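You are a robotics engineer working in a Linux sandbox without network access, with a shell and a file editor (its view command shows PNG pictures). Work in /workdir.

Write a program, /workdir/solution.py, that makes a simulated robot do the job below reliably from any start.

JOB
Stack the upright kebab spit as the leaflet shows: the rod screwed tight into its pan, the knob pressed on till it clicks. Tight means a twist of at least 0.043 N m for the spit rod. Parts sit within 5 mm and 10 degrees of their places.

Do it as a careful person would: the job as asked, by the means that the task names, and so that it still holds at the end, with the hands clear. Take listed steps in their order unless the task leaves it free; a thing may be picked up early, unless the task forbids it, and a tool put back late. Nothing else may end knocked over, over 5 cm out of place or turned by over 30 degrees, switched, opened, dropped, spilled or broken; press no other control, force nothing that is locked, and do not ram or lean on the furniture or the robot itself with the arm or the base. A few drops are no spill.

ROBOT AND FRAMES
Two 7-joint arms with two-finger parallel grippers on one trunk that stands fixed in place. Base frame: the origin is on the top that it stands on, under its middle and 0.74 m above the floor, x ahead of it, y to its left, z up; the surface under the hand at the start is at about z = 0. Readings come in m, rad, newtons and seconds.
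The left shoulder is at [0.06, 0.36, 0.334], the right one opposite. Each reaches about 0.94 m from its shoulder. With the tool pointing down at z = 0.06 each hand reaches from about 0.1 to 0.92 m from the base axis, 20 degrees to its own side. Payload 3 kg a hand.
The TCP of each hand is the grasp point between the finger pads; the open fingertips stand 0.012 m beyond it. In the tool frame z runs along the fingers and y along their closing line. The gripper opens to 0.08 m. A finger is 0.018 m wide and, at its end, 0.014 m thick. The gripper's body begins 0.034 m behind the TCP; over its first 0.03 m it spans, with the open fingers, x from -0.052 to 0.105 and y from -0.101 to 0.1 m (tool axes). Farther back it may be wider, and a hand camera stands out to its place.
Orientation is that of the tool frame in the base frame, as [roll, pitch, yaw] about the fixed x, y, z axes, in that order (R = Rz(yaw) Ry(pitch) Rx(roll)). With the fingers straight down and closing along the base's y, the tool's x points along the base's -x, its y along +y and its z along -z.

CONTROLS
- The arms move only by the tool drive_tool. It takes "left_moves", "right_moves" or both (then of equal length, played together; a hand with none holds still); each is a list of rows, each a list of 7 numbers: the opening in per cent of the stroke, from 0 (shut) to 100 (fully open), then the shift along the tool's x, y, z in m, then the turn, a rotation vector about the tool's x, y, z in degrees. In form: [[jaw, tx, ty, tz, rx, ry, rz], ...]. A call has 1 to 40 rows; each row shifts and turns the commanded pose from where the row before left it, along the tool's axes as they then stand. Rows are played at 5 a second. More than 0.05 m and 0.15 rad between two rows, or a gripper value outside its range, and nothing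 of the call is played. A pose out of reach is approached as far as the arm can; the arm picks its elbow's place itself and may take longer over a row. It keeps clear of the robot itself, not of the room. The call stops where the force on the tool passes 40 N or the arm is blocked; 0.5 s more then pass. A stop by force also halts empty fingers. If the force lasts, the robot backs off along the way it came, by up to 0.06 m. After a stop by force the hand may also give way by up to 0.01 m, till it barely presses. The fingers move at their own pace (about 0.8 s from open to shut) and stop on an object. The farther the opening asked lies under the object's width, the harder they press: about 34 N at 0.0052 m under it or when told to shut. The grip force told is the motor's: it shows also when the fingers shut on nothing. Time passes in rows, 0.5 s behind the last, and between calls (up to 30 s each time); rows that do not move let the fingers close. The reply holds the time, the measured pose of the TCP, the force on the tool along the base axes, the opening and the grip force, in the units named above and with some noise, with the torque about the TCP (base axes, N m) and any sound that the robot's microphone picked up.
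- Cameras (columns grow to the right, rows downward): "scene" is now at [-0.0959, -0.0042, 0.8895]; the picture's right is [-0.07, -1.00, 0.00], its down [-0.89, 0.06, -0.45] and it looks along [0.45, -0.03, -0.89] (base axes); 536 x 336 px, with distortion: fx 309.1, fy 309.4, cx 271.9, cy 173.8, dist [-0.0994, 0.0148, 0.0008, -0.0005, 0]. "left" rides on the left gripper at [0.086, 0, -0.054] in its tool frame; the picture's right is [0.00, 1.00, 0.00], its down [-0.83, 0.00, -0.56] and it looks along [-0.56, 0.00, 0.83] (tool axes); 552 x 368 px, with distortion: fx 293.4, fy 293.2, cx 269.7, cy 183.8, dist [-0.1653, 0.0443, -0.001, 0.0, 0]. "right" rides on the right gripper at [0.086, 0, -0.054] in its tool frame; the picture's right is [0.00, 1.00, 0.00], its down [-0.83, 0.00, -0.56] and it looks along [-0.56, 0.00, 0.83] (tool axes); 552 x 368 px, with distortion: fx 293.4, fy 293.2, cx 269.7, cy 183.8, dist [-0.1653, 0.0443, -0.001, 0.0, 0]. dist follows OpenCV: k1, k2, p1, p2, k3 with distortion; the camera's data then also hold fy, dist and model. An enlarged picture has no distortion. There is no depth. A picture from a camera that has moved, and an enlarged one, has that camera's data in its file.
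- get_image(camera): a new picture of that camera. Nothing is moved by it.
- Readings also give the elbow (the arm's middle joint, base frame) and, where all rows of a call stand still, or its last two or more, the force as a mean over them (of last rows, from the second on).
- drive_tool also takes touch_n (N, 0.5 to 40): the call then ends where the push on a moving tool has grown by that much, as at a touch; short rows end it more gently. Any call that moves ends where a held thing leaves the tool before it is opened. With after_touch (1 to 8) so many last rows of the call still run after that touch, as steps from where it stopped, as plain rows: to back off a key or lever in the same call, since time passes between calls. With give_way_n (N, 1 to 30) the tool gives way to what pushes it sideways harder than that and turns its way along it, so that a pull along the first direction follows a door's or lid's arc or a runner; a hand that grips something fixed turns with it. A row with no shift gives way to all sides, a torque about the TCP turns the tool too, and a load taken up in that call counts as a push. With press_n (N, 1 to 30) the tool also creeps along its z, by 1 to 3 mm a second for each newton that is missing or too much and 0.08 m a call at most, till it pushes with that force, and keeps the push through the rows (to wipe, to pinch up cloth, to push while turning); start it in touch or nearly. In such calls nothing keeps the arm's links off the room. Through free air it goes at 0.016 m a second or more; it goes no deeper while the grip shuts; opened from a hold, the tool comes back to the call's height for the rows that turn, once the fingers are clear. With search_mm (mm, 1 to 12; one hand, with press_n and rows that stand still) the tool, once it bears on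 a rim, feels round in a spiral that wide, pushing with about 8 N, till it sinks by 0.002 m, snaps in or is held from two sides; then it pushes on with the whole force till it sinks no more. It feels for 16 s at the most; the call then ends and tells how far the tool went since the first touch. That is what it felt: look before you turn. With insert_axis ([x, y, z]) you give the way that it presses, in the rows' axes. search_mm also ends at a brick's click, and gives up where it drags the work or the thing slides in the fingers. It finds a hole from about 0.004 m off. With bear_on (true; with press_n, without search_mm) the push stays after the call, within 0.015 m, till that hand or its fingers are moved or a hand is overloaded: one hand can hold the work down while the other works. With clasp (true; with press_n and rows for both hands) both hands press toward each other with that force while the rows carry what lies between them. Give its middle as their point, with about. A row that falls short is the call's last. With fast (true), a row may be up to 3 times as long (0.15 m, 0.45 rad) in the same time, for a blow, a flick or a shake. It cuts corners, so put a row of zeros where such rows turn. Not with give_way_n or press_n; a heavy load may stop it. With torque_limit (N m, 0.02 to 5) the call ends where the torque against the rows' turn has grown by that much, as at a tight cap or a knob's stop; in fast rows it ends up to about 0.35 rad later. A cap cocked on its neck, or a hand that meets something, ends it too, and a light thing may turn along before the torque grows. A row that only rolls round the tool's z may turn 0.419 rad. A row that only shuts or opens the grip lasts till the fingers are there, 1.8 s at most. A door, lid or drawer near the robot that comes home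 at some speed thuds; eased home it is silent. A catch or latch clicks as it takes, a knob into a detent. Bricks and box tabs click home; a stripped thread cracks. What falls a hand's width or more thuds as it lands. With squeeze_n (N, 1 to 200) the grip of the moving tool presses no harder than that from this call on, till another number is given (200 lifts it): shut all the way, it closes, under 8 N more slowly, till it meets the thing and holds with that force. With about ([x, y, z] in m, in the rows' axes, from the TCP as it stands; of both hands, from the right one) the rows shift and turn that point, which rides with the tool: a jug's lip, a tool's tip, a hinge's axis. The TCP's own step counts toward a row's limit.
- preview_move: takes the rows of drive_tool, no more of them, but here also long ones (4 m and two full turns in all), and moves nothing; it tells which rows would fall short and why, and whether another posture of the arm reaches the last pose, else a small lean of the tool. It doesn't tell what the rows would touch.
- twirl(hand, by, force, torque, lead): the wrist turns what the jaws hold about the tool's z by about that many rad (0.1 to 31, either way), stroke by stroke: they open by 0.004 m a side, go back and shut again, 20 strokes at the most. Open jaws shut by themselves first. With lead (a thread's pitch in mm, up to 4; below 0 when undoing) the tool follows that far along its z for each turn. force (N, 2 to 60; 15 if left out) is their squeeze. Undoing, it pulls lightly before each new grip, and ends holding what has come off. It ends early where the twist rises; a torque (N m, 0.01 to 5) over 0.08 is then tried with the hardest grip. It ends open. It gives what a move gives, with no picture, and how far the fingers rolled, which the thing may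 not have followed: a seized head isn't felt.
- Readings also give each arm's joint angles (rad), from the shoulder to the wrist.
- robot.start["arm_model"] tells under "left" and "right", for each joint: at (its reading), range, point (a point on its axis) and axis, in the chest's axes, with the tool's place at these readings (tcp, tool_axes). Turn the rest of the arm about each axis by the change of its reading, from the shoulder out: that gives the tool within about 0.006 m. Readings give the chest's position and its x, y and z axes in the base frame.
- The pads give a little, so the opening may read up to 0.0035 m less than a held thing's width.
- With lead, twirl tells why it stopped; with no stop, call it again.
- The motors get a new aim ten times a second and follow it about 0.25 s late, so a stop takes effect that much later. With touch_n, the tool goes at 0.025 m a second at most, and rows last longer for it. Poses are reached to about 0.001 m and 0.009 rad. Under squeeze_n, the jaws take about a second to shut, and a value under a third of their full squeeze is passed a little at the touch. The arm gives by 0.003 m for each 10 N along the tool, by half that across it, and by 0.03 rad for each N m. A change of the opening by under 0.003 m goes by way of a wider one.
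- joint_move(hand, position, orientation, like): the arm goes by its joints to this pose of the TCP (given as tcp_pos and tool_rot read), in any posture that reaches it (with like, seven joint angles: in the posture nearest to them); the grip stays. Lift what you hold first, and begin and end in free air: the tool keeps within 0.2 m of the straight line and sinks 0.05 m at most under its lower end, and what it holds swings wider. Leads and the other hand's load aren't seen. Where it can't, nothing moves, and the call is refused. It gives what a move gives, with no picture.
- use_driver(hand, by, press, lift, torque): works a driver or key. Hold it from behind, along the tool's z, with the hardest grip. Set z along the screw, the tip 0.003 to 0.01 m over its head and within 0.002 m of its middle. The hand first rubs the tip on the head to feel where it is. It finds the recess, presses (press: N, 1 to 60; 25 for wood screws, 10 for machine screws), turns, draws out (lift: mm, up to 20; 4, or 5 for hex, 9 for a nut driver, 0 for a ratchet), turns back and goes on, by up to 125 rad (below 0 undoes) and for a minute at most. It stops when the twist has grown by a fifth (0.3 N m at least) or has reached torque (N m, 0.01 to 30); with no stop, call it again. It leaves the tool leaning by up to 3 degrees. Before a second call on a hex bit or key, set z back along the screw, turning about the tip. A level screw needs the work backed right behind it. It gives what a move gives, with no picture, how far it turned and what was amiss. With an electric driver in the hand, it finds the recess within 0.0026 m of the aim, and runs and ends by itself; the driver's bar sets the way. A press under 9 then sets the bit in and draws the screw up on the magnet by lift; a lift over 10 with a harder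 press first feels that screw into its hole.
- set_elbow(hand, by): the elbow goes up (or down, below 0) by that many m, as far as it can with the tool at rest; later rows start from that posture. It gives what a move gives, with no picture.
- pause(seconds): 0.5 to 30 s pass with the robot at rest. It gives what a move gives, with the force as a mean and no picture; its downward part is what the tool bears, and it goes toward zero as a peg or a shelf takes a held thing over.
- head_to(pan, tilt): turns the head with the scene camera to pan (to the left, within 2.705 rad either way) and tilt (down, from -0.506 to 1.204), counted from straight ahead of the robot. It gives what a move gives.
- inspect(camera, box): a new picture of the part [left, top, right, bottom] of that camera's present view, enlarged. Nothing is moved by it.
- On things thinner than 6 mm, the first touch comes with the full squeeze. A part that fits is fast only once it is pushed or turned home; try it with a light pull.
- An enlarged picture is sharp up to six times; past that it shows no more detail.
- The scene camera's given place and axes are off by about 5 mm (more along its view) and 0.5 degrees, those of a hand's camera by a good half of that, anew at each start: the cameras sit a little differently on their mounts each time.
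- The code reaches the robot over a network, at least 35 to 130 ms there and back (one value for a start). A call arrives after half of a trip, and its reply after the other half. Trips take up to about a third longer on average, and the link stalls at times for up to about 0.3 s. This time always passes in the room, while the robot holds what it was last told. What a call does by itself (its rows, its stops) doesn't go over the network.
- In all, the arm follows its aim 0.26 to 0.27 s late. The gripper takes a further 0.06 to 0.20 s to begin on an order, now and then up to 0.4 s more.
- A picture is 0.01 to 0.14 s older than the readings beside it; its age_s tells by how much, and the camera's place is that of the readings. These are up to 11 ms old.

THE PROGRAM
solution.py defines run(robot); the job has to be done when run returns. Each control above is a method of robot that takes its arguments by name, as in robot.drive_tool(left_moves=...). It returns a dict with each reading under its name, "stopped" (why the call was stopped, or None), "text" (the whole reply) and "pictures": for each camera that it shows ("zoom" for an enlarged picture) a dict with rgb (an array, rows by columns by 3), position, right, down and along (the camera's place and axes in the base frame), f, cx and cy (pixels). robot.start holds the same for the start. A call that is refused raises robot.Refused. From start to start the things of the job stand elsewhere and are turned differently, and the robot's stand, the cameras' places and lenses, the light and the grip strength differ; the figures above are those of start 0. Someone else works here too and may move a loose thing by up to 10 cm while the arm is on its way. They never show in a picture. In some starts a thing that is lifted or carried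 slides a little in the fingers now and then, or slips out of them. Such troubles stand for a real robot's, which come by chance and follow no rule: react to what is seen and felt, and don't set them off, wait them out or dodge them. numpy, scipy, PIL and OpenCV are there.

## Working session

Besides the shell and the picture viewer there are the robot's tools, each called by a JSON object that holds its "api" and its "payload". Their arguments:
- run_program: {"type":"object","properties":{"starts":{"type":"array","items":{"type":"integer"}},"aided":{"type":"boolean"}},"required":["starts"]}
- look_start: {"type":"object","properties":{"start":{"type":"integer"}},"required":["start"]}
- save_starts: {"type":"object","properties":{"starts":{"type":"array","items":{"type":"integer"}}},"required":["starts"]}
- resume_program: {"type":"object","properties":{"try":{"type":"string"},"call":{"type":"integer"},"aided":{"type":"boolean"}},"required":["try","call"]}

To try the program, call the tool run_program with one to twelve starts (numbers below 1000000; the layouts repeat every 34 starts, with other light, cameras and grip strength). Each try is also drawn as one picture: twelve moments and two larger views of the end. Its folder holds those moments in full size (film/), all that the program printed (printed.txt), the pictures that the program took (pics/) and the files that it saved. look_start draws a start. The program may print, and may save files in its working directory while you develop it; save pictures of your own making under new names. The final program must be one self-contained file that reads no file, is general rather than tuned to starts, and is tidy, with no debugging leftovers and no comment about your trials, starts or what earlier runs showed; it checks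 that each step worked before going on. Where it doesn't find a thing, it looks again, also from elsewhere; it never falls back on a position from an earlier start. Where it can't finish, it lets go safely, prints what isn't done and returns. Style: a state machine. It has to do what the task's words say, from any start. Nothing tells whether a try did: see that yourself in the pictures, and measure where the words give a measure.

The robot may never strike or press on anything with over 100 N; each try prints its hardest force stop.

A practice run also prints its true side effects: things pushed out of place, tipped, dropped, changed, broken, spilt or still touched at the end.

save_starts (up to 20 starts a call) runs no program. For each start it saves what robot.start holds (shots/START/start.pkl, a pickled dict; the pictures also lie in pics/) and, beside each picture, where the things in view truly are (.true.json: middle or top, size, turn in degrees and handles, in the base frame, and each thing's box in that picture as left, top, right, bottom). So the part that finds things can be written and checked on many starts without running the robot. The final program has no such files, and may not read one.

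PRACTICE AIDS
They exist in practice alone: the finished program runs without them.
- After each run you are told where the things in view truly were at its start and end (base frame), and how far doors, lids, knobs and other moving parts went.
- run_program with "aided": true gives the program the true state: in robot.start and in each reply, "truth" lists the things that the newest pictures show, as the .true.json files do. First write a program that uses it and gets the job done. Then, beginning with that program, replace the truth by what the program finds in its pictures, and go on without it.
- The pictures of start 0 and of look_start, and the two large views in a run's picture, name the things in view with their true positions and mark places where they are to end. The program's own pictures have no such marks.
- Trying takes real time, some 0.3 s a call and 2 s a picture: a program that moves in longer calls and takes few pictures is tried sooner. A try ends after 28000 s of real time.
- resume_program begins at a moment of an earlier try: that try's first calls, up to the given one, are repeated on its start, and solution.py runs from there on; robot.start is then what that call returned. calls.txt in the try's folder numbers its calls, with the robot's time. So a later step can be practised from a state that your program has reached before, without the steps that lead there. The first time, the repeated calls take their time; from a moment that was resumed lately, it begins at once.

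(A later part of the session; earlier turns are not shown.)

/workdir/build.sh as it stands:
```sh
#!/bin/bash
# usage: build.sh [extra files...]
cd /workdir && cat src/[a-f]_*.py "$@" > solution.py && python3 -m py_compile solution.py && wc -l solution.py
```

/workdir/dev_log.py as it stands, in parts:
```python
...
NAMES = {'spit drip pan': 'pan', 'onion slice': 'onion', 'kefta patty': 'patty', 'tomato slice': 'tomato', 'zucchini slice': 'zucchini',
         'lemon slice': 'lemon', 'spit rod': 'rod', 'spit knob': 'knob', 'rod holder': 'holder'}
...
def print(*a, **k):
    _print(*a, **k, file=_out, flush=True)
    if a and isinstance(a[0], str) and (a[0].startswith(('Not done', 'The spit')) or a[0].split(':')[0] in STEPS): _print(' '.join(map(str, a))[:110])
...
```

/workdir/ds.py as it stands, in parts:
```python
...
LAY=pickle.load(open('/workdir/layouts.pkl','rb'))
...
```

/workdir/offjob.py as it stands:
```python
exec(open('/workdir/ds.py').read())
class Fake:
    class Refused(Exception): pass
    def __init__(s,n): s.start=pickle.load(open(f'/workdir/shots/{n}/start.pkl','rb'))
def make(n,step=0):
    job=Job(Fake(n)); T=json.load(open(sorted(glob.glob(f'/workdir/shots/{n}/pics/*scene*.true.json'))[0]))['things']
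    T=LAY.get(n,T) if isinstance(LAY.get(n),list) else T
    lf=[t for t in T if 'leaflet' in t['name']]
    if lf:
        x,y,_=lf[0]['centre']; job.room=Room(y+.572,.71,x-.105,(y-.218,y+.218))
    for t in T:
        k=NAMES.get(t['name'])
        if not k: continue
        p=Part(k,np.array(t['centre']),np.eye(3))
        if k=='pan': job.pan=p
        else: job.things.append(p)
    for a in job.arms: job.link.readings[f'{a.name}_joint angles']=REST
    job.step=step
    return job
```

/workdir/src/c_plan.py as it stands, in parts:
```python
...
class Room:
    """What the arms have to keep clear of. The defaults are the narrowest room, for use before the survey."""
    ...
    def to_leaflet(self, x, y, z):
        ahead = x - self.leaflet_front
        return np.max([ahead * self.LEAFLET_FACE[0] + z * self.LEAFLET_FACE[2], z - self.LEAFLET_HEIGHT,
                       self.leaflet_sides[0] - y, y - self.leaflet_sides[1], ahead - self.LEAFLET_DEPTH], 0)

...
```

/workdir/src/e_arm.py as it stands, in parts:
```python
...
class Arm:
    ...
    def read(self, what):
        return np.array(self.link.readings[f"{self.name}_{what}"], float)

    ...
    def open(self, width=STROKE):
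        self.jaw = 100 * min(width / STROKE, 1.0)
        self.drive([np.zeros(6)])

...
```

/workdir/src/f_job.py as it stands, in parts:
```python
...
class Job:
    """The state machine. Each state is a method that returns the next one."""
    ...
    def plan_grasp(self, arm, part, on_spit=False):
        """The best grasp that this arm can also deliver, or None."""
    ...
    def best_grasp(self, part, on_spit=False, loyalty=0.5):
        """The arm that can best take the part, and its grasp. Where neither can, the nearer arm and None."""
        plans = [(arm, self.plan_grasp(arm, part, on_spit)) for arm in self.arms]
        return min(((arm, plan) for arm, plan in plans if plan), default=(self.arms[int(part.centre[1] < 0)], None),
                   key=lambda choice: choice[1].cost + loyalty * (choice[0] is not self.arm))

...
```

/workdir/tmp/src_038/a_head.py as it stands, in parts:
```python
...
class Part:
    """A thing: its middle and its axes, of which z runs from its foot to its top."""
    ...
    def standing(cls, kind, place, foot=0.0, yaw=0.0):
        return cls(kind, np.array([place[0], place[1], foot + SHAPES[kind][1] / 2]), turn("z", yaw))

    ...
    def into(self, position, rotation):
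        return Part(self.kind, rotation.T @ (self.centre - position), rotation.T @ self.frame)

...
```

```bash
cd /workdir && cat > t60.py <<'EOF'
exec(open('offjob.py').read())
job=make(17,3); job.things=[]; job.room=Room(.532,.71,.507,(-.258,.178)); kind=sys.argv[1]
known=[]
for n,T in LAY.items():
    T=T if isinstance(T,list) else list(T.values())
    known+=[(t['centre'][0],t['centre'][1],NAMES[t['name']]) for t in T if NAMES.get(t['name']) not in (None,'pan','holder')]
xs=np.arange(.03,.69,.03)
print('      '+' '.join(f'{x*100:2.0f}' for x in xs))
for y in np.arange(.51,-.55,-.03):
    row=[]
    for x in xs:
        k='*' if any(abs(a-x)<=.015 and abs(b-y)<=.015 for a,b,_ in known) else ' '
        if min(math.dist((x,y),(.06,s*.36)) for s in(1,-1))<.125 or math.hypot(x,y)<.08 or job.room.to_leaflet(x+.02,y,.0)<.01 or math.dist((x,y),job.pan.centre[:2])<.11: row.append(k+'#'); continue
        if .2<x<.45 and -.45<y<.3: row.append(k+'-'); continue
        p=Part.standing(kind,(x,y)); order=job.arms[::1 if y>0 else -1]
        a=next((a for a in order if job.plan_grasp(a,p)),None)
        row.append(k+(a.name[0] if a else 'X'))
    print(f'{y:5.2f}',' '.join(row),flush=True)
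EOF
time python3 t60.py patty
```

```text
       3  6  9 12 15 18 21 24 27 30 33 36 39 42 45 48 51 54 57 60 63 66
 0.51  X  X  X  X  X  X  X  X  X  X  X  X  X  X  X  X  X  X  X  X  X  X
 0.48  #  #  #  X  X  X  X  X  X  X  X  X  X  X  X  X  X  X  X  X  X  X
 0.45  #  #  #  #  X  X  X  l *l  l  l  l  l *l  l  l  l  l  l *l  l  X
 0.42  #  #  #  #  #  X  l  l  l *l  l  l  l *l *l  l *l  l  l  l  l  X
 0.39  #  #  #  #  #  #  l *l  l *l  l  l  l  l  l  l  l *l  l  l  l  X
 0.36  #  #  #  #  #  #  l  l *l *l  l  l *l  l  l  l *l *l *l  l  l  X
 0.33  #  #  #  #  #  #  l *l  l *l  l *l  l *l  l *l *l  l  l  l  l  X
 0.30  #  #  #  #  #  l *-  - *- *-  - *-  - *-  -  l *l *l *l  l  l  X
 0.27  #  #  #  #  l  l  - *-  -  -  - *-  -  -  -  l  l *l  l  l *l  X
 0.24  #  #  #  l  l  l  -  -  -  -  -  -  -  - *- *l  l  l  l  l  l  X
 0.21  l  l  l *l  l *l *-  -  -  -  -  -  -  - *-  l  l  l  X  X  X  X
 0.18  l  l  l *l  l  l  - *-  -  -  -  - *- *- *- *#  #  #  #  #  #  #
 0.15  l  l  l  l *l *l *-  - *-  -  -  - *-  -  -  #  #  #  #  #  #  #
 0.12  l  l  l *l *l *l *- *-  -  -  -  #  - *-  - *#  #  #  #  #  #  #
 0.09  l  l *l  l *l  l *-  -  -  #  #  #  # *# *-  #  #  #  #  #  #  #
 0.06  #  X  l  l *l *l  -  -  #  #  #  #  #  # *#  #  #  #  #  #  #  #
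 0.03  #  #  X  l  l  l  -  -  #  #  # *# *# *# *# *#  #  #  #  #  #  #
-0.00  #  #  X *X  r *r *-  -  #  #  #  #  #  # *# *#  #  #  #  #  #  #
-0.03  #  #  X  r  r *r  -  -  #  #  # *#  # *# *#  #  #  #  #  #  #  #
-0.06  #  X  r  r  r *r  -  -  -  #  #  #  #  #  -  #  #  #  #  #  #  #
-0.09  r  r  r *r  r  r  -  -  -  - *#  #  #  - *-  #  #  #  #  #  #  #
-0.12  r  r *r  r *r  r  - *- *-  -  -  -  -  - *- *#  #  #  #  #  #  #
-0.15  r  r *r  r  r  r  -  - *-  -  -  -  - *-  - *#  #  #  #  #  #  #
-0.18  r  r  r *r *r *r  -  -  -  - *- *- *-  - *-  #  #  #  #  #  #  #
-0.21 *r  r  r  r *r  r  -  - *- *-  -  -  - *-  - *#  # *#  #  #  #  #
-0.24  #  #  #  r  r  r *-  - *-  - *-  -  - *-  - *# *#  #  #  #  #  #
-0.27  #  #  #  #  r  r  -  -  -  - *-  - *-  -  -  r  r  X  X  X  X  X
-0.30  #  #  #  #  # *r  - *-  - *-  -  - *- *-  -  r *r  r  r  r  X  X
-0.33  #  #  #  #  #  # *- *-  - *-  - *-  -  - *- *r  r  r *r  r  r  X
-0.36  #  #  #  #  #  #  -  - *- *- *- *-  - *-  -  r  r *r  r  r  r  X
-0.39  #  #  #  #  #  #  -  -  -  -  - *-  -  - *-  r *r  r  r  r  r  X
-0.42  #  #  #  #  #  r  -  - *-  -  -  -  -  -  -  r  r  r  r  r  r  X
-0.45  #  #  #  #  r  r  r  r  r  r  r  r  r  r  r  r  r  r  r  r  r  X
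-0.48  #  #  #  r  r  r  r  r  r  r  r  r  r  r  r  r  r  r  r  r  r  X
-0.51  r  r  r  r  r  r  r  r  r  r  r  r  r  r  r  r  r  r  r  r  r  X
-0.54  r  r  r  r  r  r  r  r  r  r  r  r  r  r  r  r  r  r  r  r  r  X
real	3m20.800s
user	3m6.801s
sys	0m12.297s
```

```bash
cd /workdir && cat > t61.py <<'EOF'
exec(open('offjob.py').read())
job=make(17,3); job.things=[]; job.room=Room(.55,.71,.515,(-.26,.18))
for kind in ('lemon','patty','knob'):
    for r in (.115,.122,.128,.135,.145):
        row=[]; t=time.time()
        for a in np.radians([-90,-60,-30,-10,0,10,30,60,90]):
            p=Part.standing(kind,(r*math.cos(a),r*math.sin(a)))
            arm,plan=job.best_grasp(p)
            row.append(f"{arm.name[0]}{-math.degrees(math.asin(plan.rotation[2,0])):+4.0f}/{-1000*p.into(plan.position,plan.rotation).centre[0]:3.0f}" if plan else '    .    ')
        print(kind,r,' '.join(row),f'{(time.time()-t)/9:.1f}s',flush=True)
EOF
python3 t61.py
```

```text
lemon 0.115 l +18/ -2 l +18/ -2 l +18/  9     .         .         .     l +18/  9 r +18/ -2 r -27/  3 0.7s
lemon 0.122 l  +9/ -1 l  +9/ -1 l +18/ -2 l +18/ 13 l +18/ 13 l +18/ 13 r +18/ -2 r  +9/ -1 l  +9/ -1 0.7s
lemon 0.128 l  +9/ -1 l  +9/ -1 l +18/ -2 l +18/  4 l +18/  4 l +18/  4 r +18/ -2 r  +9/ -1 l  +9/ -1 0.7s
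lemon 0.135 l  +9/ -1 l  +9/ -1 l +18/ -2 l +18/ -2 l +18/ -2 l +18/ -2 r +18/ -2 r  +9/ -1 l  +9/ -1 0.8s
lemon 0.145 l  -0/ -0 l  -0/ -0 l  +9/ -1 l +18/ -2 l +18/ -2 l +18/ -2 r  +9/ -1 r  +9/ -1 l  +9/ -1 1.0s
patty 0.115 l +18/ -1 l +18/ -1 l +18/ 11     .         .         .     l +18/ 11 r +18/ -1 l  +9/  7 0.6s
patty 0.122 l  +9/ -0 l  +9/ -0 l +18/ -1 l +18/ 16 l +18/ 16 l +18/ 16 r +18/ -1 r  +9/  7 l  +9/ -0 0.7s
patty 0.128 l  +9/ -0 l  +9/ -0 l +18/ -1 l +18/  6 l +18/  6 l +18/  6 r +18/ -1 r  +9/ -0 l  +9/ -0 0.7s
patty 0.135 l  +9/ -0 l  +9/ -0 l +18/ -1 l +18/ -1 l +18/ -1 l +18/ -1 r +18/ -1 r  +9/ -0 l  +9/ -0 0.8s
patty 0.145 l  -0/ -0 l  -0/ -0 l  +9/ -0 l +18/ -1 l +18/ -1 l +18/ -1 r  +9/ -0 r  +9/ -0 l  +9/ -0 1.0s
knob 0.115 l +18/  0 l +18/  0 l +27/ -4 l +27/  1 l +27/  3 l +27/  1 r +27/ -4 r +18/  0 r -27/ -0 0.7s
knob 0.122 l  +9/  0 l +18/  0 l +18/  0 l +27/ -4 l +27/ -4 l +27/ -4 r +18/  0 r +18/  0 r -27/ -0 0.8s
knob 0.128 l  +9/  0 l  +9/  0 l +18/  0 l +27/ -4 l +27/ -4 l +27/ -4 r +18/  0 r  +9/  0 l  +9/  0 0.8s
knob 0.135 l  +9/  0 l  +9/  0 l +18/  0 l +18/  0 l +18/  0 l +18/  0 r +18/  0 r  +9/  0 l  +9/  0 0.8s
knob 0.145 l  -0/ -0 l  +9/  0 l  +9/  0 l +18/  0 l +18/  0 l +18/  0 r  +9/  0 r  +9/  0 r -18/ -0 1.0s
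```

```bash
cd /workdir; cat > dev_force.py <<'EOF'


# ---- development: force the rare grasps
_poses = Job.grasp_poses
def _forced(self, part, on_spit):
    positions, rotations, costs, grips = _poses(self, part, on_spit)
    if on_spit or part.kind == 'rod' or self.troubles > 1 or math.dist(self.pan.centre[:2], (.364, .011)) < .01: return positions, rotations, costs, grips
    want = {'onion': (18, 1), 'tomato': (18, 1), 'zucchini': (18, 1), 'lemon': (-27, -.4), 'patty': (18, 1) if self.step < 5 else (-38, 0), 'knob': (27, 1 if self.pan.centre[0] > .3 else .4)}[part.kind]
    return positions, rotations, costs + 30 * np.array([abs(math.degrees(l) - want[0]) + abs(s - want[1]) > .1 for l, s in grips]), grips
Job.grasp_poses = _forced
EOF
./build.sh dev_log.py dev_force.py; cp -r src tmp/src_043
```

```text
1679 solution.py
```

{"api": "run_program", "payload": {"starts": [85,120,121,136,141,143], "aided": true}}

```text
start 85: the program ran to its end; ended at 711 s after 319 calls; force stops 0; side effects: none; picture: runs/043_start85/film.png
truly, at the start (base frame, m): spit drip pan middle [0.364, 0.011, 0.01], turned -2.0 degrees; onion slice middle [0.275, -0.149, 0.007], turned 41.0 degrees; kefta patty middle [0.217, 0.205, 0.014], turned 45.0 degrees; tomato slice middle [0.344, -0.351, 0.014], turned 52.0 degrees; kefta patty middle [0.549, 0.266, 0.009], turned 134.0 degrees; zucchini slice middle [0.431, -0.249, 0.015], turned 42.0 degrees; kefta patty middle [0.408, 0.177, 0.017], turned 136.0 degrees; lemon slice middle [0.18, -0.29, 0.006], turned -120.0 degrees; spit rod middle [0.348, 0.31, 0.075], turned -82.0 degrees; spit knob middle [0.136, -0.13, 0.015], turned -117.0 degrees; leaflet middle [0.619, -0.04, 0.133], turned -90.0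 degrees; rod holder middle [0.348, 0.31, 0.02], turned -82.0 degrees; meat board middle [0.37, 0.18, 0.004], turned -90.0 degrees
truly, at the end (base frame, m): spit drip pan middle [0.363, 0.01, 0.01], turned -2.0 degrees; onion slice middle [0.363, 0.011, 0.027], turned 31.0 degrees; kefta patty middle [0.363, 0.011, 0.043], turned 54.0 degrees; tomato slice middle [0.364, 0.01, 0.058], turned 82.0 degrees; kefta patty middle [0.364, 0.01, 0.073], turned 84.0 degrees; zucchini slice middle [0.363, 0.011, 0.088], turned 56.0 degrees; kefta patty middle [0.364, 0.011, 0.104], turned 126.0 degrees; lemon slice middle [0.362, 0.011, 0.119], turned -130.0 degrees; spit knob middle [0.363, 0.01, 0.145], turned -57.0 degrees; window sash middle [0.217, 0.653, 0.775], turned to 0.0 degrees (shut 0.0, open 80.0); second left window handle middle [0.779, -0.464, 0.637], turned to 0.0 degrees (shut 0.0, open 90.0); second left window sash middle [0.853, -0.211, 0.775], turned to 0.0 degrees (shut 0.0, open 80.0)
truly, parts that move: window sash turns from 0 (shut) to 80 (open) degrees: 0 at the start, 0 to 0 on the way, 0 at the end; second left window handle turns from 0 (shut) to 90 (open) degrees: 0 at the start, 0 to 0 on the way, 0 at the end; second left window sash turns from 0 (shut) to 80 (open) degrees: 0 at the start, 0 to 0 on the way, 0 at the end
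The spit is stacked.

start 120: the program ran to its end; ended at 1312 s after 615 calls; force stops 0; side effects: none; picture: runs/043_start120/film.png
truly, at the start (base frame, m): spit drip pan middle [0.3, 0.002, 0.01], turned -92.0 degrees; onion slice middle [0.323, -0.172, 0.014], turned -34.0 degrees; kefta patty middle [0.379, 0.181, 0.017], turned 128.0 degrees; tomato slice middle [0.093, -0.112, 0.006], turned -35.0 degrees; kefta patty middle [0.483, 0.332, 0.009], turned -109.0 degrees; zucchini slice middle [0.247, -0.324, 0.015], turned -89.0 degrees; kefta patty middle [0.134, 0.211, 0.009], turned 164.0 degrees; lemon slice middle [0.524, -0.302, 0.006], turned -106.0 degrees; spit rod middle [0.361, 0.317, 0.075], turned -83.0 degrees; spit knob middle [0.17, -0.044, 0.015], turned 58.0 degrees; leaflet middle [0.619, -0.04, 0.133], turned -90.0 degrees; rod holder middle [0.361, 0.317, 0.02], turned -83.0 degrees; meat board middle [0.364, 0.177, 0.004], turned -91.0 degrees
truly, at the end (base frame, m): spit drip pan middle [0.362, -0.026, 0.01], turned -92.0 degrees; onion slice middle [0.363, -0.027, 0.027], turned 151.0 degrees; kefta patty middle [0.362, -0.027, 0.043], turned 121.0 degrees; tomato slice middle [0.363, -0.026, 0.058], turned -18.0 degrees; kefta patty middle [0.362, -0.026, 0.073], turned -158.0 degrees; zucchini slice middle [0.362, -0.027, 0.088], turned -145.0 degrees; kefta patty middle [0.362, -0.026, 0.104], turned -166.0 degrees; lemon slice middle [0.362, -0.027, 0.119], turned -27.0 degrees; spit rod middle [0.362, -0.026, 0.078], turned 137.0 degrees; spit knob middle [0.362, -0.026, 0.145], turned 27.0 degrees; window sash middle [0.217, 0.653, 0.775], turned to 0.0 degrees (shut 0.0, open 80.0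); second left window handle middle [0.779, -0.464, 0.637], turned to 0.0 degrees (shut 0.0, open 90.0); second left window sash middle [0.853, -0.211, 0.775], turned to 0.0 degrees (shut 0.0, open 80.0)
truly, parts that move: window sash turns from 0 (shut) to 80 (open) degrees: 0 at the start, 0 to 0 on the way, 0 at the end; second left window sash turns from 0 (shut) to 80 (open) degrees: 0 at the start, 0 to 0 on the way, 0 at the end; second left window handle turns from 0 (shut) to 90 (open) degrees: 0 at the start, 0 to 0 on the way, 0 at the end
rod: the pictures of the pan do not agree
onion: stopped (right hand): the held thing left the tool; the commanded pose is now the measured one
onion: it is not on the spit
onion: the fingers do not get down to it
onion: the fingers do not get down to it
onion: it is not where it seemed to be
onion: it is not where it seemed to be
onion: it is not where it seemed to be
onion: the fingers do not get down to it
onion: it is not where it seemed to be
The spit is stacked.

start 121: the program ran to its end; ended at 754 s after 328 calls; force stops 0; side effects: none; picture: runs/043_start121/film.png
truly, at the start (base frame, m): spit drip pan middle [0.357, -0.024, 0.01], turned -91.0 degrees; onion slice middle [0.312, -0.301, 0.015], turned -67.0 degrees; kefta patty middle [0.557, 0.286, 0.009], turned 21.0 degrees; tomato slice middle [0.26, -0.196, 0.014], turned 33.0 degrees; kefta patty middle [0.231, 0.128, 0.017], turned -174.0 degrees; zucchini slice middle [0.541, -0.358, 0.007], turned -166.0 degrees; kefta patty middle [0.177, 0.22, 0.014], turned -160.0 degrees; lemon slice middle [0.449, -0.189, 0.011], turned -156.0 degrees; spit rod middle [0.3, 0.31, 0.075], turned -74.0 degrees; spit knob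 middle [0.496, -0.295, 0.015], turned -85.0 degrees; leaflet middle [0.625, -0.062, 0.133], turned -89.0 degrees; rod holder middle [0.3, 0.31, 0.02], turned -74.0 degrees; meat board middle [0.328, 0.171, 0.004], turned -82.0 degrees
truly, at the end (base frame, m): spit drip pan middle [0.357, -0.024, 0.01], turned -91.0 degrees; onion slice middle [0.356, -0.024, 0.027], turned -85.0 degrees; kefta patty middle [0.356, -0.024, 0.073], turned 145.0 degrees; tomato slice middle [0.357, -0.024, 0.058], turned 45.0 degrees; kefta patty middle [0.357, -0.024, 0.104], turned 166.0 degrees; zucchini slice middle [0.357, -0.025, 0.088], turned -105.0 degrees; kefta patty middle [0.357, -0.024, 0.043], turned -105.0 degrees; lemon slice middle [0.357, -0.024, 0.119], turned 143.0 degrees; spit rod middle [0.357, -0.024, 0.078], turned -55.0 degrees; spit knob middle [0.357, -0.024, 0.145], turned 5.0 degrees; window sash middle [0.217, 0.653, 0.775], turned to 0.0 degrees (shut 0.0, open 80.0); second left window handle middle [0.779, -0.464, 0.637], turned to 0.0 degrees (shut 0.0, open 90.0); second left window sash middle [0.853, -0.211, 0.775], turned to 0.0 degrees (shut 0.0, open 80.0)
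truly, parts that move: window sash turns from 0 (shut) to 80 (open) degrees: 0 at the start, 0 to 0 on the way, 0 at the end; second left window sash turns from 0 (shut) to 80 (open) degrees: 0 at the start, 0 to 0 on the way, 0 at the end; second left window handle turns from 0 (shut) to 90 (open) degrees: 0 at the start, 0 to 0 on the way, 0 at the end
The spit is stacked.

start 136: the program ran to its end; ended at 792 s after 354 calls; force stops 0; side effects: none; picture: runs/043_start136/film.png
truly, at the start (base frame, m): spit drip pan middle [0.264, -0.046, 0.01], turned 101.0 degrees; onion slice middle [0.494, -0.321, 0.007], turned -35.0 degrees; kefta patty middle [0.222, 0.302, 0.009], turned 115.0 degrees; tomato slice middle [0.236, -0.327, 0.014], turned -103.0 degrees; kefta patty middle [0.455, 0.171, 0.017], turned -129.0 degrees; zucchini slice middle [0.365, -0.398, 0.007], turned 1.0 degrees; kefta patty middle [0.428, 0.024, 0.009], turned 38.0 degrees; lemon slice middle [0.367, -0.321, 0.014], turned -180.0 degrees; spit rod middle [0.411, 0.33, 0.075], turned -111.0 degrees; spit knob middle [0.423, -0.142, 0.015], turned -31.0 degrees; leaflet middle [0.619, -0.04, 0.133], turned -90.0 degrees; rod holder middle [0.411, 0.33, 0.02], turned -111.0 degrees; meat board middle [0.35, 0.169, 0.004], turned -102.0 degrees; vegetable board middle [0.32, -0.282, 0.004], turned -85.0 degrees
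truly, at the end (base frame, m): spit drip pan middle [0.264, -0.045, 0.01], turned 101.0 degrees; onion slice middle [0.264, -0.044, 0.027], turned 145.0 degrees; kefta patty middle [0.263, -0.046, 0.104], turned -115.0 degrees; tomato slice middle [0.264, -0.044, 0.058], turned 162.0 degrees; kefta patty middle [0.263, -0.045, 0.073], turned -178.0 degrees; zucchini slice middle [0.263, -0.044, 0.088], turned 70.0 degrees; kefta patty middle [0.264, -0.044, 0.043], turned -102.0 degrees; lemon slice middle [0.263, -0.046, 0.119], turned -85.0 degrees; spit rod middle [0.264, -0.045, 0.078], turned -171.0 degrees; spit knob middle [0.264, -0.045, 0.145], turned 40.0 degrees; window sash middle [0.217, 0.653, 0.775], turned to 0.0 degrees (shut 0.0, open 80.0); second left window handle middle [0.779, -0.464, 0.637], turned to 0.0 degrees (shut 0.0, open 90.0); second left window sash middle [0.853, -0.211, 0.775], turned to 0.0 degrees (shut 0.0, open 80.0)
truly, parts that move: window sash turns from 0 (shut) to 80 (open) degrees: 0 at the start, 0 to 0 on the way, 0 at the end; second left window sash turns from 0 (shut) to 80 (open) degrees: 0 at the start, 0 to 0 on the way, 0 at the end; second left window handle turns from 0 (shut) to 90 (open) degrees: 0 at the start, 0 to 0 on the way, 0 at the end
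patty: the fingers do not get down to it
The spit is stacked.

start 141: the program ran to its end; ended at 910 s after 425 calls; force stops 0; side effects: none; picture: runs/043_start141/film.png
truly, at the start (base frame, m): spit drip pan middle [0.297, -0.011, 0.01], turned -88.0 degrees; onion slice middle [0.034, -0.218, 0.007], turned -9.0 degrees; kefta patty middle [0.142, 0.062, 0.009], turned 149.0 degrees; tomato slice middle [0.12, -0.184, 0.006], turned -46.0 degrees; kefta patty middle [0.203, 0.199, 0.017], turned 63.0 degrees; zucchini slice middle [0.309, -0.292, 0.015], turned 109.0 degrees; kefta patty middle [0.497, 0.341, 0.009], turned -82.0 degrees; lemon slice middle [0.42, 0.128, 0.006], turned 99.0 degrees; spit rod middle [0.302, 0.354, 0.075], turned -120.0 degrees; spit knob middle [0.435, 0.035, 0.015], turned -164.0 degrees; leaflet middle [0.572, 0.034, 0.133], turned -91.0 degrees; rod holder middle [0.302, 0.354, 0.02], turned -120.0 degrees; meat board middle [0.32, 0.23, 0.004], turned -90.0 degrees; vegetable board middle [0.256, -0.247, 0.004], turned -92.0 degrees
truly, at the end (base frame, m): spit drip pan middle [0.298, -0.011, 0.01], turned -88.0 degrees; onion slice middle [0.297, -0.011, 0.027], turned -103.0 degrees; kefta patty middle [0.299, -0.009, 0.073], turned 37.0 degrees; tomato slice middle [0.298, -0.011, 0.058], turned -102.0 degrees; kefta patty middle [0.299, -0.012, 0.104], turned 91.0 degrees; zucchini slice middle [0.298, -0.012, 0.088], turned 130.0 degrees; kefta patty middle [0.297, -0.011, 0.043], turned -108.0 degrees; lemon slice middle [0.298, -0.01, 0.119], turned -65.0 degrees; spit knob middle [0.298, -0.011, 0.145], turned -173.0 degrees; second left window handle middle [0.729, -0.415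, 0.637], turned to 0.0 degrees (shut 0.0, open 90.0); second left window sash middle [0.803, -0.161, 0.775], turned to 0.0 degrees (shut 0.0, open 80.0)
truly, parts that move: second left window handle turns from 0 (shut) to 90 (open) degrees: 0 at the start, 0 to 0 on the way, 0 at the end; second left window sash turns from 0 (shut) to 80 (open) degrees: 0 at the start, 0 to 0 on the way, 0 at the end
patty: the fingers did not close on it
patty: the fingers did not close on it
lemon: the fingers do not get down to it
The spit is stacked.

start 143: the program ran to its end; ended at 733 s after 327 calls; force stops 0; side effects: none; picture: runs/043_start143/film.png
truly, at the start (base frame, m): spit drip pan middle [0.287, -0.045, 0.01], turned 160.0 degrees; onion slice middle [0.427, -0.359, 0.015], turned -103.0 degrees; kefta patty middle [0.415, 0.328, 0.009], turned 110.0 degrees; tomato slice middle [0.257, -0.235, 0.014], turned 177.0 degrees; kefta patty middle [0.463, -0.089, 0.009], turned -111.0 degrees; zucchini slice middle [0.196, -0.337, 0.007], turned -69.0 degrees; kefta patty middle [0.201, 0.12, 0.009], turned -13.0 degrees; lemon slice middle [0.303, -0.356, 0.014], turned 87.0 degrees; spit rod middle [0.314, 0.339, 0.075], turned -99.0 degrees; spit knob middle [0.462, 0.093, 0.015], turned -77.0 degrees; leaflet middle [0.622, -0.068, 0.133], turned -91.0 degrees; rod holder middle [0.314, 0.339, 0.02], turned -99.0 degrees; meat board middle [0.37, 0.18, 0.004], turned -90.0 degrees
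truly, at the end (base frame, m): spit drip pan middle [0.288, -0.046, 0.01], turned 160.0 degrees; onion slice middle [0.287, -0.046, 0.027], turned -86.0 degrees; kefta patty middle [0.287, -0.046, 0.104], turned 59.0 degrees; tomato slice middle [0.289, -0.046, 0.058], turned 146.0 degrees; kefta patty middle [0.288, -0.045, 0.043], turned 43.0 degrees; zucchini slice middle [0.288, -0.046, 0.088], turned -119.0 degrees; kefta patty middle [0.287, -0.047, 0.073], turned 57.0 degrees; lemon slice middle [0.287, -0.046, 0.119], turned 15.0 degrees; spit rod middle [0.288, -0.046, 0.078], turned -129.0 degrees; spit knob middle [0.288, -0.046, 0.145], turned 75.0 degrees; window sash middle [0.217, 0.653, 0.775], turned to 0.0 degrees (shut 0.0, open 80.0); second left window handle middle [0.779, -0.465, 0.637], turned to 0.0 degrees (shut 0.0, open 90.0); second left window sash middle [0.853, -0.211, 0.775], turned to 0.0 degrees (shut 0.0, open 80.0)
truly, parts that move: window sash turns from 0 (shut) to 80 (open) degrees: 0 at the start, 0 to 0 on the way, 0 at the end; second left window sash turns from 0 (shut) to 80 (open) degrees: 0 at the start, 0 to 0 on the way, 0 at the end; second left window handle turns from 0 (shut) to 90 (open) degrees: 0 at the start, 0 to 0 on the way, 0 at the end
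The spit is stacked.
```

```bash
cd /workdir && python3 brief.py 043 | grep -v "HOVER" | cut -c1-190 | head -90
```

```text
== 043_start120
   rod: the pictures of the pan do not agree
    fit_loose onion [ 0.3238 -0.1717 0.0147] tilt 15.2 s=[0.89 0.88] err [0.8 0.3 0.7] tilt 16
    fit_loose onion [ 0.3238 -0.1717 0.0148] tilt 15.4 s=[0.87 0.88 0.89] err [0.8 0.3 0.8] tilt 16
    [carry] joint_move t=354.9 p=[ 0.4066 -0.1157 0.1878] F=[1. 0.3 1.8] w=0.0352 foot=0.1728 [ 30.4 -75.6] stopped (right hand): the held thing left the tool []
   onion: stopped (right hand): the held thing left the tool; the commanded pose is now the measured one
    fit_on_spit None
   onion: it is not on the spit
    fit_loose onion [ 0.3524 -0.0674 0.0224] tilt 18.2 s=[0.78 0.89] err [ 0.4 -0.4 0.4] tilt 19
    fit_loose onion [ 0.3524 -0.0672 0.0224] tilt 18.4 s=[0.78 0.88 0.86] err [ 0.4 -0.2 0.4] tilt 19
    [grasp] drive_tool t=422.8 p=[ 0.3512 -0.0718 0.0424] F=[ 0.4 -0.1 2. ] w=0.0723 stopped in row 3 (right hand): TOUCH []
   onion: the fingers do not get down to it
    fit_loose onion [ 0.3526 -0.0675 0.0221] tilt 17.7 s=[0.81 0.88] err [ 0.6 -0.5 0.1] tilt 19
   476s examine onion right pics=56 cpu=24.8
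    fit_loose onion [ 0.3526 -0.0674 0.0223] tilt 18.1 s=[0.81 0.87 0.89] err [ 0.6 -0.4 0.3] tilt 19
    [grasp] drive_tool t=488.9 p=[ 0.3511 -0.0726 0.0412] F=[ 0.3 0.4 -0.3] w=0.0724 stopped in row 4 (right hand): TOUCH []
   onion: the fingers do not get down to it
    fit_loose onion [ 0.3501 -0.082 0.0129] tilt 0.0 s=[0.26 0.37] err [ -1.9 -15. -9.1] tilt 19
   onion: it is not where it seemed to be
   578s search onion right pics=76 cpu=14.9
    fit_loose onion [ 0.352 -0.0685 0.0142] tilt 9.1 s=[0.41 0.52] err [-0. -1.5 -7.8] tilt 19
   onion: it is not where it seemed to be
   654s search onion right pics=90 cpu=15.0
    fit_loose onion [ 0.3487 -0.0675 0.0181] tilt 0.0 s=[0.33 0.5 ] err [-3.3 -0.5 -3.9] tilt 19
   onion: it is not where it seemed to be
   720s search onion right pics=104 cpu=15.1
    fit_loose onion [ 0.3526 -0.0674 0.0221] tilt 18.5 s=[0.78 0.85] err [ 0.6 -0.4 0.1] tilt 19
    fit_loose onion [ 0.3528 -0.0674 0.0223] tilt 18.5 s=[0.78 0.84 0.86] err [ 0.8 -0.4 0.3] tilt 19
    [grasp] drive_tool t=751.3 p=[ 0.3516 -0.073 0.0415] F=[ 0.4 -0.1 0.7] w=0.0723 stopped in row 3 (right hand): TOUCH []
   onion: the fingers do not get down to it
    fit_loose onion [ 0.3499 -0.0695 0.0113] tilt 0.0 s=[0.29 0.52] err [ -2.1 -2.5 -10.7] tilt 19
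   onion: it is not where it seemed to be
   843s search onion right pics=126 cpu=15.4
    fit_loose onion [ 0.3508 -0.0674 0.022 ] tilt 18.2 s=[0.87 0.9 ] err [-1.2 -0.4 -0. ] tilt 19
    fit_loose onion [ 0.3509 -0.0674 0.022 ] tilt 18.3 s=[0.86 0.9 0.88] err [-1.1 -0.4 -0. ] tilt 19
    [thread_slice] drive_tool t=898.9 p=[ 0.3622 -0.0268 0.1429] F=[-0.3 0. -0.8] w=0.0556 foot=0.1284 [0.4 0.1] stopped in row 6 (left hand): TOUCH []
    fit_pan carry d=[ 1.8 -0.6] s=[0.57] err [ 1.1 -1.2 0. ] tilt 0
    fit_pan carry d=[-0.7 -0.2] s=[0.59] err [ 0.7 -0.8 0. ] tilt 0
    fit_on_spit dz=-0.1 s=[0.62] err [ 0.9 -1. -0.1] tilt 0
   1312s finish knob right pics=192 cpu=0.0
   rod:r0 rod:r0 oni:r-6 oni:r14 oni:r-13 oni:r14 oni:l-27 pat:l-18 tom:l-18 pat:l-18 R R R zuc:l-18 pat:r38 lem:r27 kno:r-27 kno:r0
== 043_start121
    fit_loose patty [0.1781 0.2204 0.0142] tilt 10.7 s=[0.87 0.85] err [1.1 0.4 0.2] tilt 11
    fit_loose patty [0.1781 0.2204 0.014 ] tilt 11.6 s=[0.86 0.86 0.84] err [1.1 0.4 0. ] tilt 11
    [thread_slice] drive_tool t=508.7 p=[ 0.3775 -0.0234 0.1452] F=[-0.4 -0.8 -0.4] w=0.0512 foot=0.1297 [0.3 0.6] stopped in row 6 (right hand): TOUCH []
    fit_pan carry d=[-0.6 -0.1] s=[0.61] err [0.4 0.5 0. ] tilt 0
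    fit_loose lemon [ 0.4494 -0.1881 0.0113] tilt 11.5 s=[0.9 0.89] err [0.4 0.9 0.3] tilt 11
    fit_loose lemon [ 0.4492 -0.1881 0.0115] tilt 11.8 s=[0.89 0.89 0.79] err [0.2 0.9 0.5] tilt 11
    fit_pan carry d=[0.2 0.5] s=[0.59] err [0.8 1.1 0. ] tilt 0
    fit_held d=[ 0.5 -0.2 -1. ] tip=[ 4.7 -0.1] s=[0.67] err [2.7 0.5 2. ] tilt 1
    [set_knob] drive_tool t=727.1 p=[ 0.3647 -0.0225 0.1633] F=[ 1.4 -0.3 -0.5] w=0.0238 foot=0.1341 [ 0.4 -0.4] stopped in row 4 (right hand): TOUCH []
   754s finish knob right pics=90 cpu=0.0
   rod:r0 rod:r0 oni:l-18 pat:r-7 tom:r-18 pat:r-18 zuc:r-18 pat:r38 lem:r17 kno:r-27 kno:r0
== 043_start136
    [grasp] drive_tool t=484.5 p=[0.2421 0.2952 0.0224] F=[ 0.4 -0.3 0. ] w=0.0718 stopped in row 4 (right hand): TOUCH []
   patty: the fingers do not get down to it
    fit_pan carry d=[-1.2 0.2] s=[0.6] err [-2.2 -0.4 0. ] tilt 0
    [thread_slice] drive_tool t=647.0 p=[ 0.264 -0.0414 0.1458] F=[ 0.5 -0.6 -0.1] w=0.0539 foot=0.1284 [-1. 0.4] stopped in row 5 (right hand): TOUCH []
    [thread_slice] drive_tool t=648.2 p=[ 0.2644 -0.0415 0.1457] F=[ 1.2 -0.6 0.1] w=0.0539 foot=0.1283 [-0.6 0.3] stopped in row 3 (right hand): TOUCH []
    [thread_slice] drive_tool t=652.0 p=[ 0.2638 -0.0428 0.1458] F=[-0.5 0.3 0.1] w=0.0539 foot=0.1284 [-1.2 -1. ] stopped in row 4 (right hand): TOUCH []
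    IN patty [-1.3 0. ] foot 0.1226 [-0.7 -1.2]
    fit_pan thread_slice d=[ 0.4 -0. ] s=[0.64] err [-1.7 -0.9 0. ] tilt 0
    fit_pan carry d=[0.2 0.5] s=[0.54] err [-1.1 0.2 0. ] tilt 0
    [set_knob] drive_tool t=759.2 p=[ 0.2677 -0.0434 0.1696] F=[ 0.1 -1.1 0.3] w=0.0254 foot=0.1422 [ 0.3 -0.3] stopped in row 7 (right hand): TOUCH []
    [set_knob] drive_tool t=760.4 p=[ 0.2677 -0.0433 0.1694] F=[-0.2 -0.5 -0.6] w=0.0254 foot=0.1420 [ 0.3 -0.2] stopped in row 3 (right hand): TOUCH []
    IN knob [-1.3 0. ] foot 0.1382 [ 1.4 -0.8]
    [set_knob] drive_tool t=766.0 p=[ 0.2682 -0.0437 0.1624] F=[-0.6 -1.1 -0.1] w=0.0254 foot=0.1350 [ 0.8 -0.6] stopped in row 3 (right hand): TOUCH []
    [set_knob] drive_tool t=767.0 p=[ 0.2684 -0.0436 0.1623] F=[-0.4 -0.5 -0.9] w=0.0254 foot=0.1349 [ 1. -0.5] stopped in row 2 (right hand): TOUCH []
   792s finish knob right pics=96 cpu=0.0
   rod:l0 rod:l0 oni:l-18 pat:l-18 R R R tom:l-18 pat:r-18 pat:r-18 zuc:r-18 pat:r38 lem:r27 kno:r-27 kno:r0
== 043_start141
    IN rod [-1.3 0. ] foot 0.0152 [0.2 0.1]
    [thread_slice] drive_tool t=354.8 p=[ 0.313 -0.0227 0.1447] F=[0.6 0.2 0.1] w=0.0503 foot=0.1286 [0.5 0.4] stopped in row 6 (left hand): TOUCH []
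    [thread_slice] drive_tool t=355.8 p=[ 0.3127 -0.0228 0.1449] F=[ 0.5 -1.2 0.7] w=0.0503 foot=0.1288 [0.2 0.3] stopped in row 2 (left hand): TOUCH []
    IN onion [-1.3 0. ] foot 0.1229 [ 1.8 -1.4]
   patty: the fingers did not close on it
    [thread_slice] drive_tool t=475.5 p=[0.3113 0.0041 0.1452] F=[ 0.1 -0.9 -0.3] w=0.0503 foot=0.1298 [ 0.4 -0.2] stopped in row 6 (left hand): TOUCH []
    [thread_slice] drive_tool t=476.6 p=[0.3117 0.0043 0.1448] F=[1.1 2.1 0.5] w=0.0503 foot=0.1294 [ 0.8 -0. ] stopped in row 2 (left hand): TOUCH []
    IN patty [-1.3 0. ] foot 0.1221 [1.6 1.5]
    fit_loose patty [0.1833 0.2034 0.0171] tilt 17.4 s=[0.81 0.84] err [ 1.3 -0.6 0.1] tilt 16
    fit_loose patty [0.1834 0.2033 0.0173] tilt 18.0 s=[0.8 0.84 0.87] err [ 1.4 -0.7 0.3] tilt 16
   patty: the fingers did not close on it
    fit_loose patty [0.1652 0.2083 0.0137] tilt 10.1 s=[0.86 0.87] err [ 1.2 -0.7 -0.3] tilt 10
    fit_loose patty [0.1652 0.2082 0.0138] tilt 10.4 s=[0.86 0.88 0.88] err [ 1.2 -0.8 -0.2] tilt 10
    fit_pan carry d=[-1. 0.] s=[0.59] err [ 0.2 -0.2 0. ] tilt 0
    [grasp] drive_tool t=774.9 p=[0.4109 0.134 0.0232] F=[-0.2 -0.1 0.1] w=0.0664 stopped in row 5 (right hand): TOUCH []
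   lemon: the fingers do not get down to it
    fit_held d=[ 0.7 -0. -0.9] tip=[ 0.2 -0.3] s=[0.64] err [-1.6 0.7 1.4] tilt 0
    [set_knob] drive_tool t=885.1 p=[ 0.2974 -0.01 0.155 ] F=[-1.6 0.4 -0.3] w=0.0259 foot=0.1373 [-0.1 0.3] stopped in row 3 (left hand): TOUCH []
   910s finish knob left pics=112 cpu=0.0
```

```bash
cd /workdir && ls && wc -l src/*.py && cat build.sh && cat src/a_head.py
```

```text
__pycache__
brief.py
build.sh
dev_col.py
dev_drop.py
dev_force.py
dev_grip.py
dev_hinge.py
dev_log.py
dev_slip.py
dev_stub.py
dev_survey.py
ds.py
ex1.py
ex10.py
ex11.py
ex2.py
ex3.py
ex4.py
ex5.py
ex6.py
ex7.py
ex8.py
ex9.py
exlib.py
layouts.pkl
mont.py
offjob.py
pics
rodlib.py
runs
shapefit.py
shots
solution.py
src
start0
t1.py
t10.py
t11.py
t12.py
t13.py
t14.py
t15.py
t16.py
t17.py
t18.py
t19.py
t2.py
t20.py
t21.py
t22.py
t23.py
t24.py
t25.py
t26.py
t27.py
t28.py
t29.py
t3.py
t30.py
t31.py
t32.py
t33.py
t34.py
t35.py
t36.py
t37.py
t38.py
t39.py
t4.py
t40.py
t41.py
t42.py
t43.py
t44.py
t45.py
t46.py
t47.py
t48.py
t49.py
t5.py
t50.py
t51.py
t52.py
t53.py
t54.py
t55.py
t56.py
t57.py
t58.py
t59.py
t6.py
t60.py
t61.py
t7.py
t8.py
tmp
  149 src/a_head.py
   88 src/b_view.py
  255 src/c_plan.py
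  105 src/d_see.py
  257 src/d_shape.py
   99 src/e_arm.py
  640 src/f_job.py
 1593 total
#!/bin/bash
# usage: build.sh [extra files...]
cd /workdir && cat src/[a-f]_*.py "$@" > solution.py && python3 -m py_compile solution.py && wc -l solution.py
"""Stack the kebab spit: screw the rod into its pan, thread the slices on it, click the knob on."""
import contextlib
import itertools
import math
import re
from dataclasses import dataclass

import cv2
import numpy as np
from scipy.ndimage import gaussian_filter1d, uniform_filter1d
from scipy.optimize import least_squares
from scipy.spatial.transform import Rotation

UP = np.array([0.0, 0.0, 1.0])

# The leaflet's steps after the pan, and each thing's radius and height.
STEPS = ("rod", "onion", "patty", "tomato", "patty", "zucchini", "patty", "lemon", "knob")
SHAPES = {"onion": (0.028, 0.014), "patty": (0.028, 0.018), "tomato": (0.027, 0.012), "zucchini": (0.024, 0.013),
          "lemon": (0.025, 0.012), "knob": (0.013, 0.03), "rod": (0.004, 0.138), "pan": (0.088, 0.02),
          "holder": (0.036, 0.04)}
SLICES = ("onion", "patty", "tomato", "zucchini", "lemon")
BOARD_TOP = 0.008
HUB_TOP = 0.02
ROD_FOOT_IN_HOLDER, ROD_FOOT_LOOSE, ROD_FOOT_TIGHT = 0.006, 0.015, 0.009
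SPIT_SHOULDER = 0.13
SPIT_TOP = ROD_FOOT_TIGHT + SHAPES["rod"][1]
KNOB_FOOT_HOME = 0.13


class Retry(Exception):
    """A step did not work. The state machine goes on from the state given, or else from its recovery."""

    def __init__(self, reason, state=None):
        super().__init__(reason)
        self.state = state


# ---------------------------------------------------------------- geometry

def turn(axis, angle):
    """Rotation matrices about x, y or z for an array of angles."""
    angle = np.asarray(angle, float)
    i = "xyz".index(axis)
    j, k = (i + 1) % 3, (i + 2) % 3
    m = np.zeros(angle.shape + (3, 3))
    m[..., i, i] = 1
    m[..., j, j] = m[..., k, k] = np.cos(angle)
    m[..., k, j] = np.sin(angle)
    m[..., j, k] = -np.sin(angle)
    return m


def apply(m, v):
    return np.einsum("...ij,...j->...i", m, v)


def transposed(m):
    return np.swapaxes(m, -1, -2)


def unit(v):
    return v / (np.linalg.norm(v, axis=-1, keepdims=True) + 1e-12)


def angle_between(a, b):
    return math.acos(float(np.clip(unit(a) @ unit(b), -1, 1)))


def swing(a, b):
    """The smallest rotation that takes direction a to direction b."""
    return Rotation.from_rotvec(unit(np.cross(a, b)) * angle_between(a, b)).as_matrix()


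def pointing_down(yaw, lean=0.0):
    """Tool rotation with the hand camera looking towards yaw and the fingers leaning that way too."""
    return turn("z", yaw) @ np.diag([-1.0, 1.0, -1.0]) @ turn("y", -np.asarray(lean))


@dataclass(eq=False)
class Part:
    """A thing: its middle and its axes, of which z runs from its foot to its top."""
    kind: str
    centre: np.ndarray
    frame: np.ndarray

    @classmethod
    def standing(cls, kind, place, foot=0.0, yaw=0.0):
        return cls(kind, np.array([place[0], place[1], foot + SHAPES[kind][1] / 2]), turn("z", yaw))

    @property
    def axis(self):
        return self.frame[:, 2]

    @property
    def radius(self):
        return SHAPES[self.kind][0]

    @property
    def height(self):
        return SHAPES[self.kind][1]

    @property
    def fallen(self):
        return bool(self.axis[2] < 0.5)

    @property
    def heading(self):
        """The direction that the top leans to, seen from above."""
        return math.atan2(self.axis[1], self.axis[0])

    def at(self, height):
        """The point on the axis that far above the foot."""
        return self.centre + self.axis * (height - self.height / 2)

    def abreast(self, point):
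        """The point on the axis that is nearest to this one."""
        return self.centre + self.axis * ((point - self.centre) @ self.axis)

    def place(self, points):
        """Where points lie that are given in the thing's own axes, from the middle of its foot."""
        return self.at(0) + points @ self.frame.T

    def distance(self, other):
        """How far the other thing is, seen from above."""
        return math.dist(self.centre[:2], other.centre[:2])

    def moved(self, change):
        return Part(self.kind, self.centre + change[:3], Rotation.from_rotvec(change[3:6]).as_matrix() @ self.frame)

    def swung(self, pivot, axis):
        """The thing turned about the pivot till it has that axis."""
        spin = swing(self.axis, axis)
        return Part(self.kind, pivot + spin @ (self.centre - pivot), spin @ self.frame)

    def into(self, position, rotation):
        return Part(self.kind, rotation.T @ (self.centre - position), rotation.T @ self.frame)

    def out_of(self, position, rotation):
        return Part(self.kind, position + rotation @ self.centre, rotation @ self.frame)

    def post(self):
        """An upright cylinder (x, y, radius, top) round the thing."""
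        level = math.hypot(*self.axis[:2])
        return (*self.centre[:2], self.radius + level * self.height / 2,
                self.centre[2] + abs(self.axis[2]) * self.height / 2 + level * self.radius)

    def balls(self):
        count = math.ceil(self.height / max(self.radius, 0.012))
        return [(*self.at(self.height * (i + 0.5) / count), self.radius + 0.003) for i in range(count)]
```

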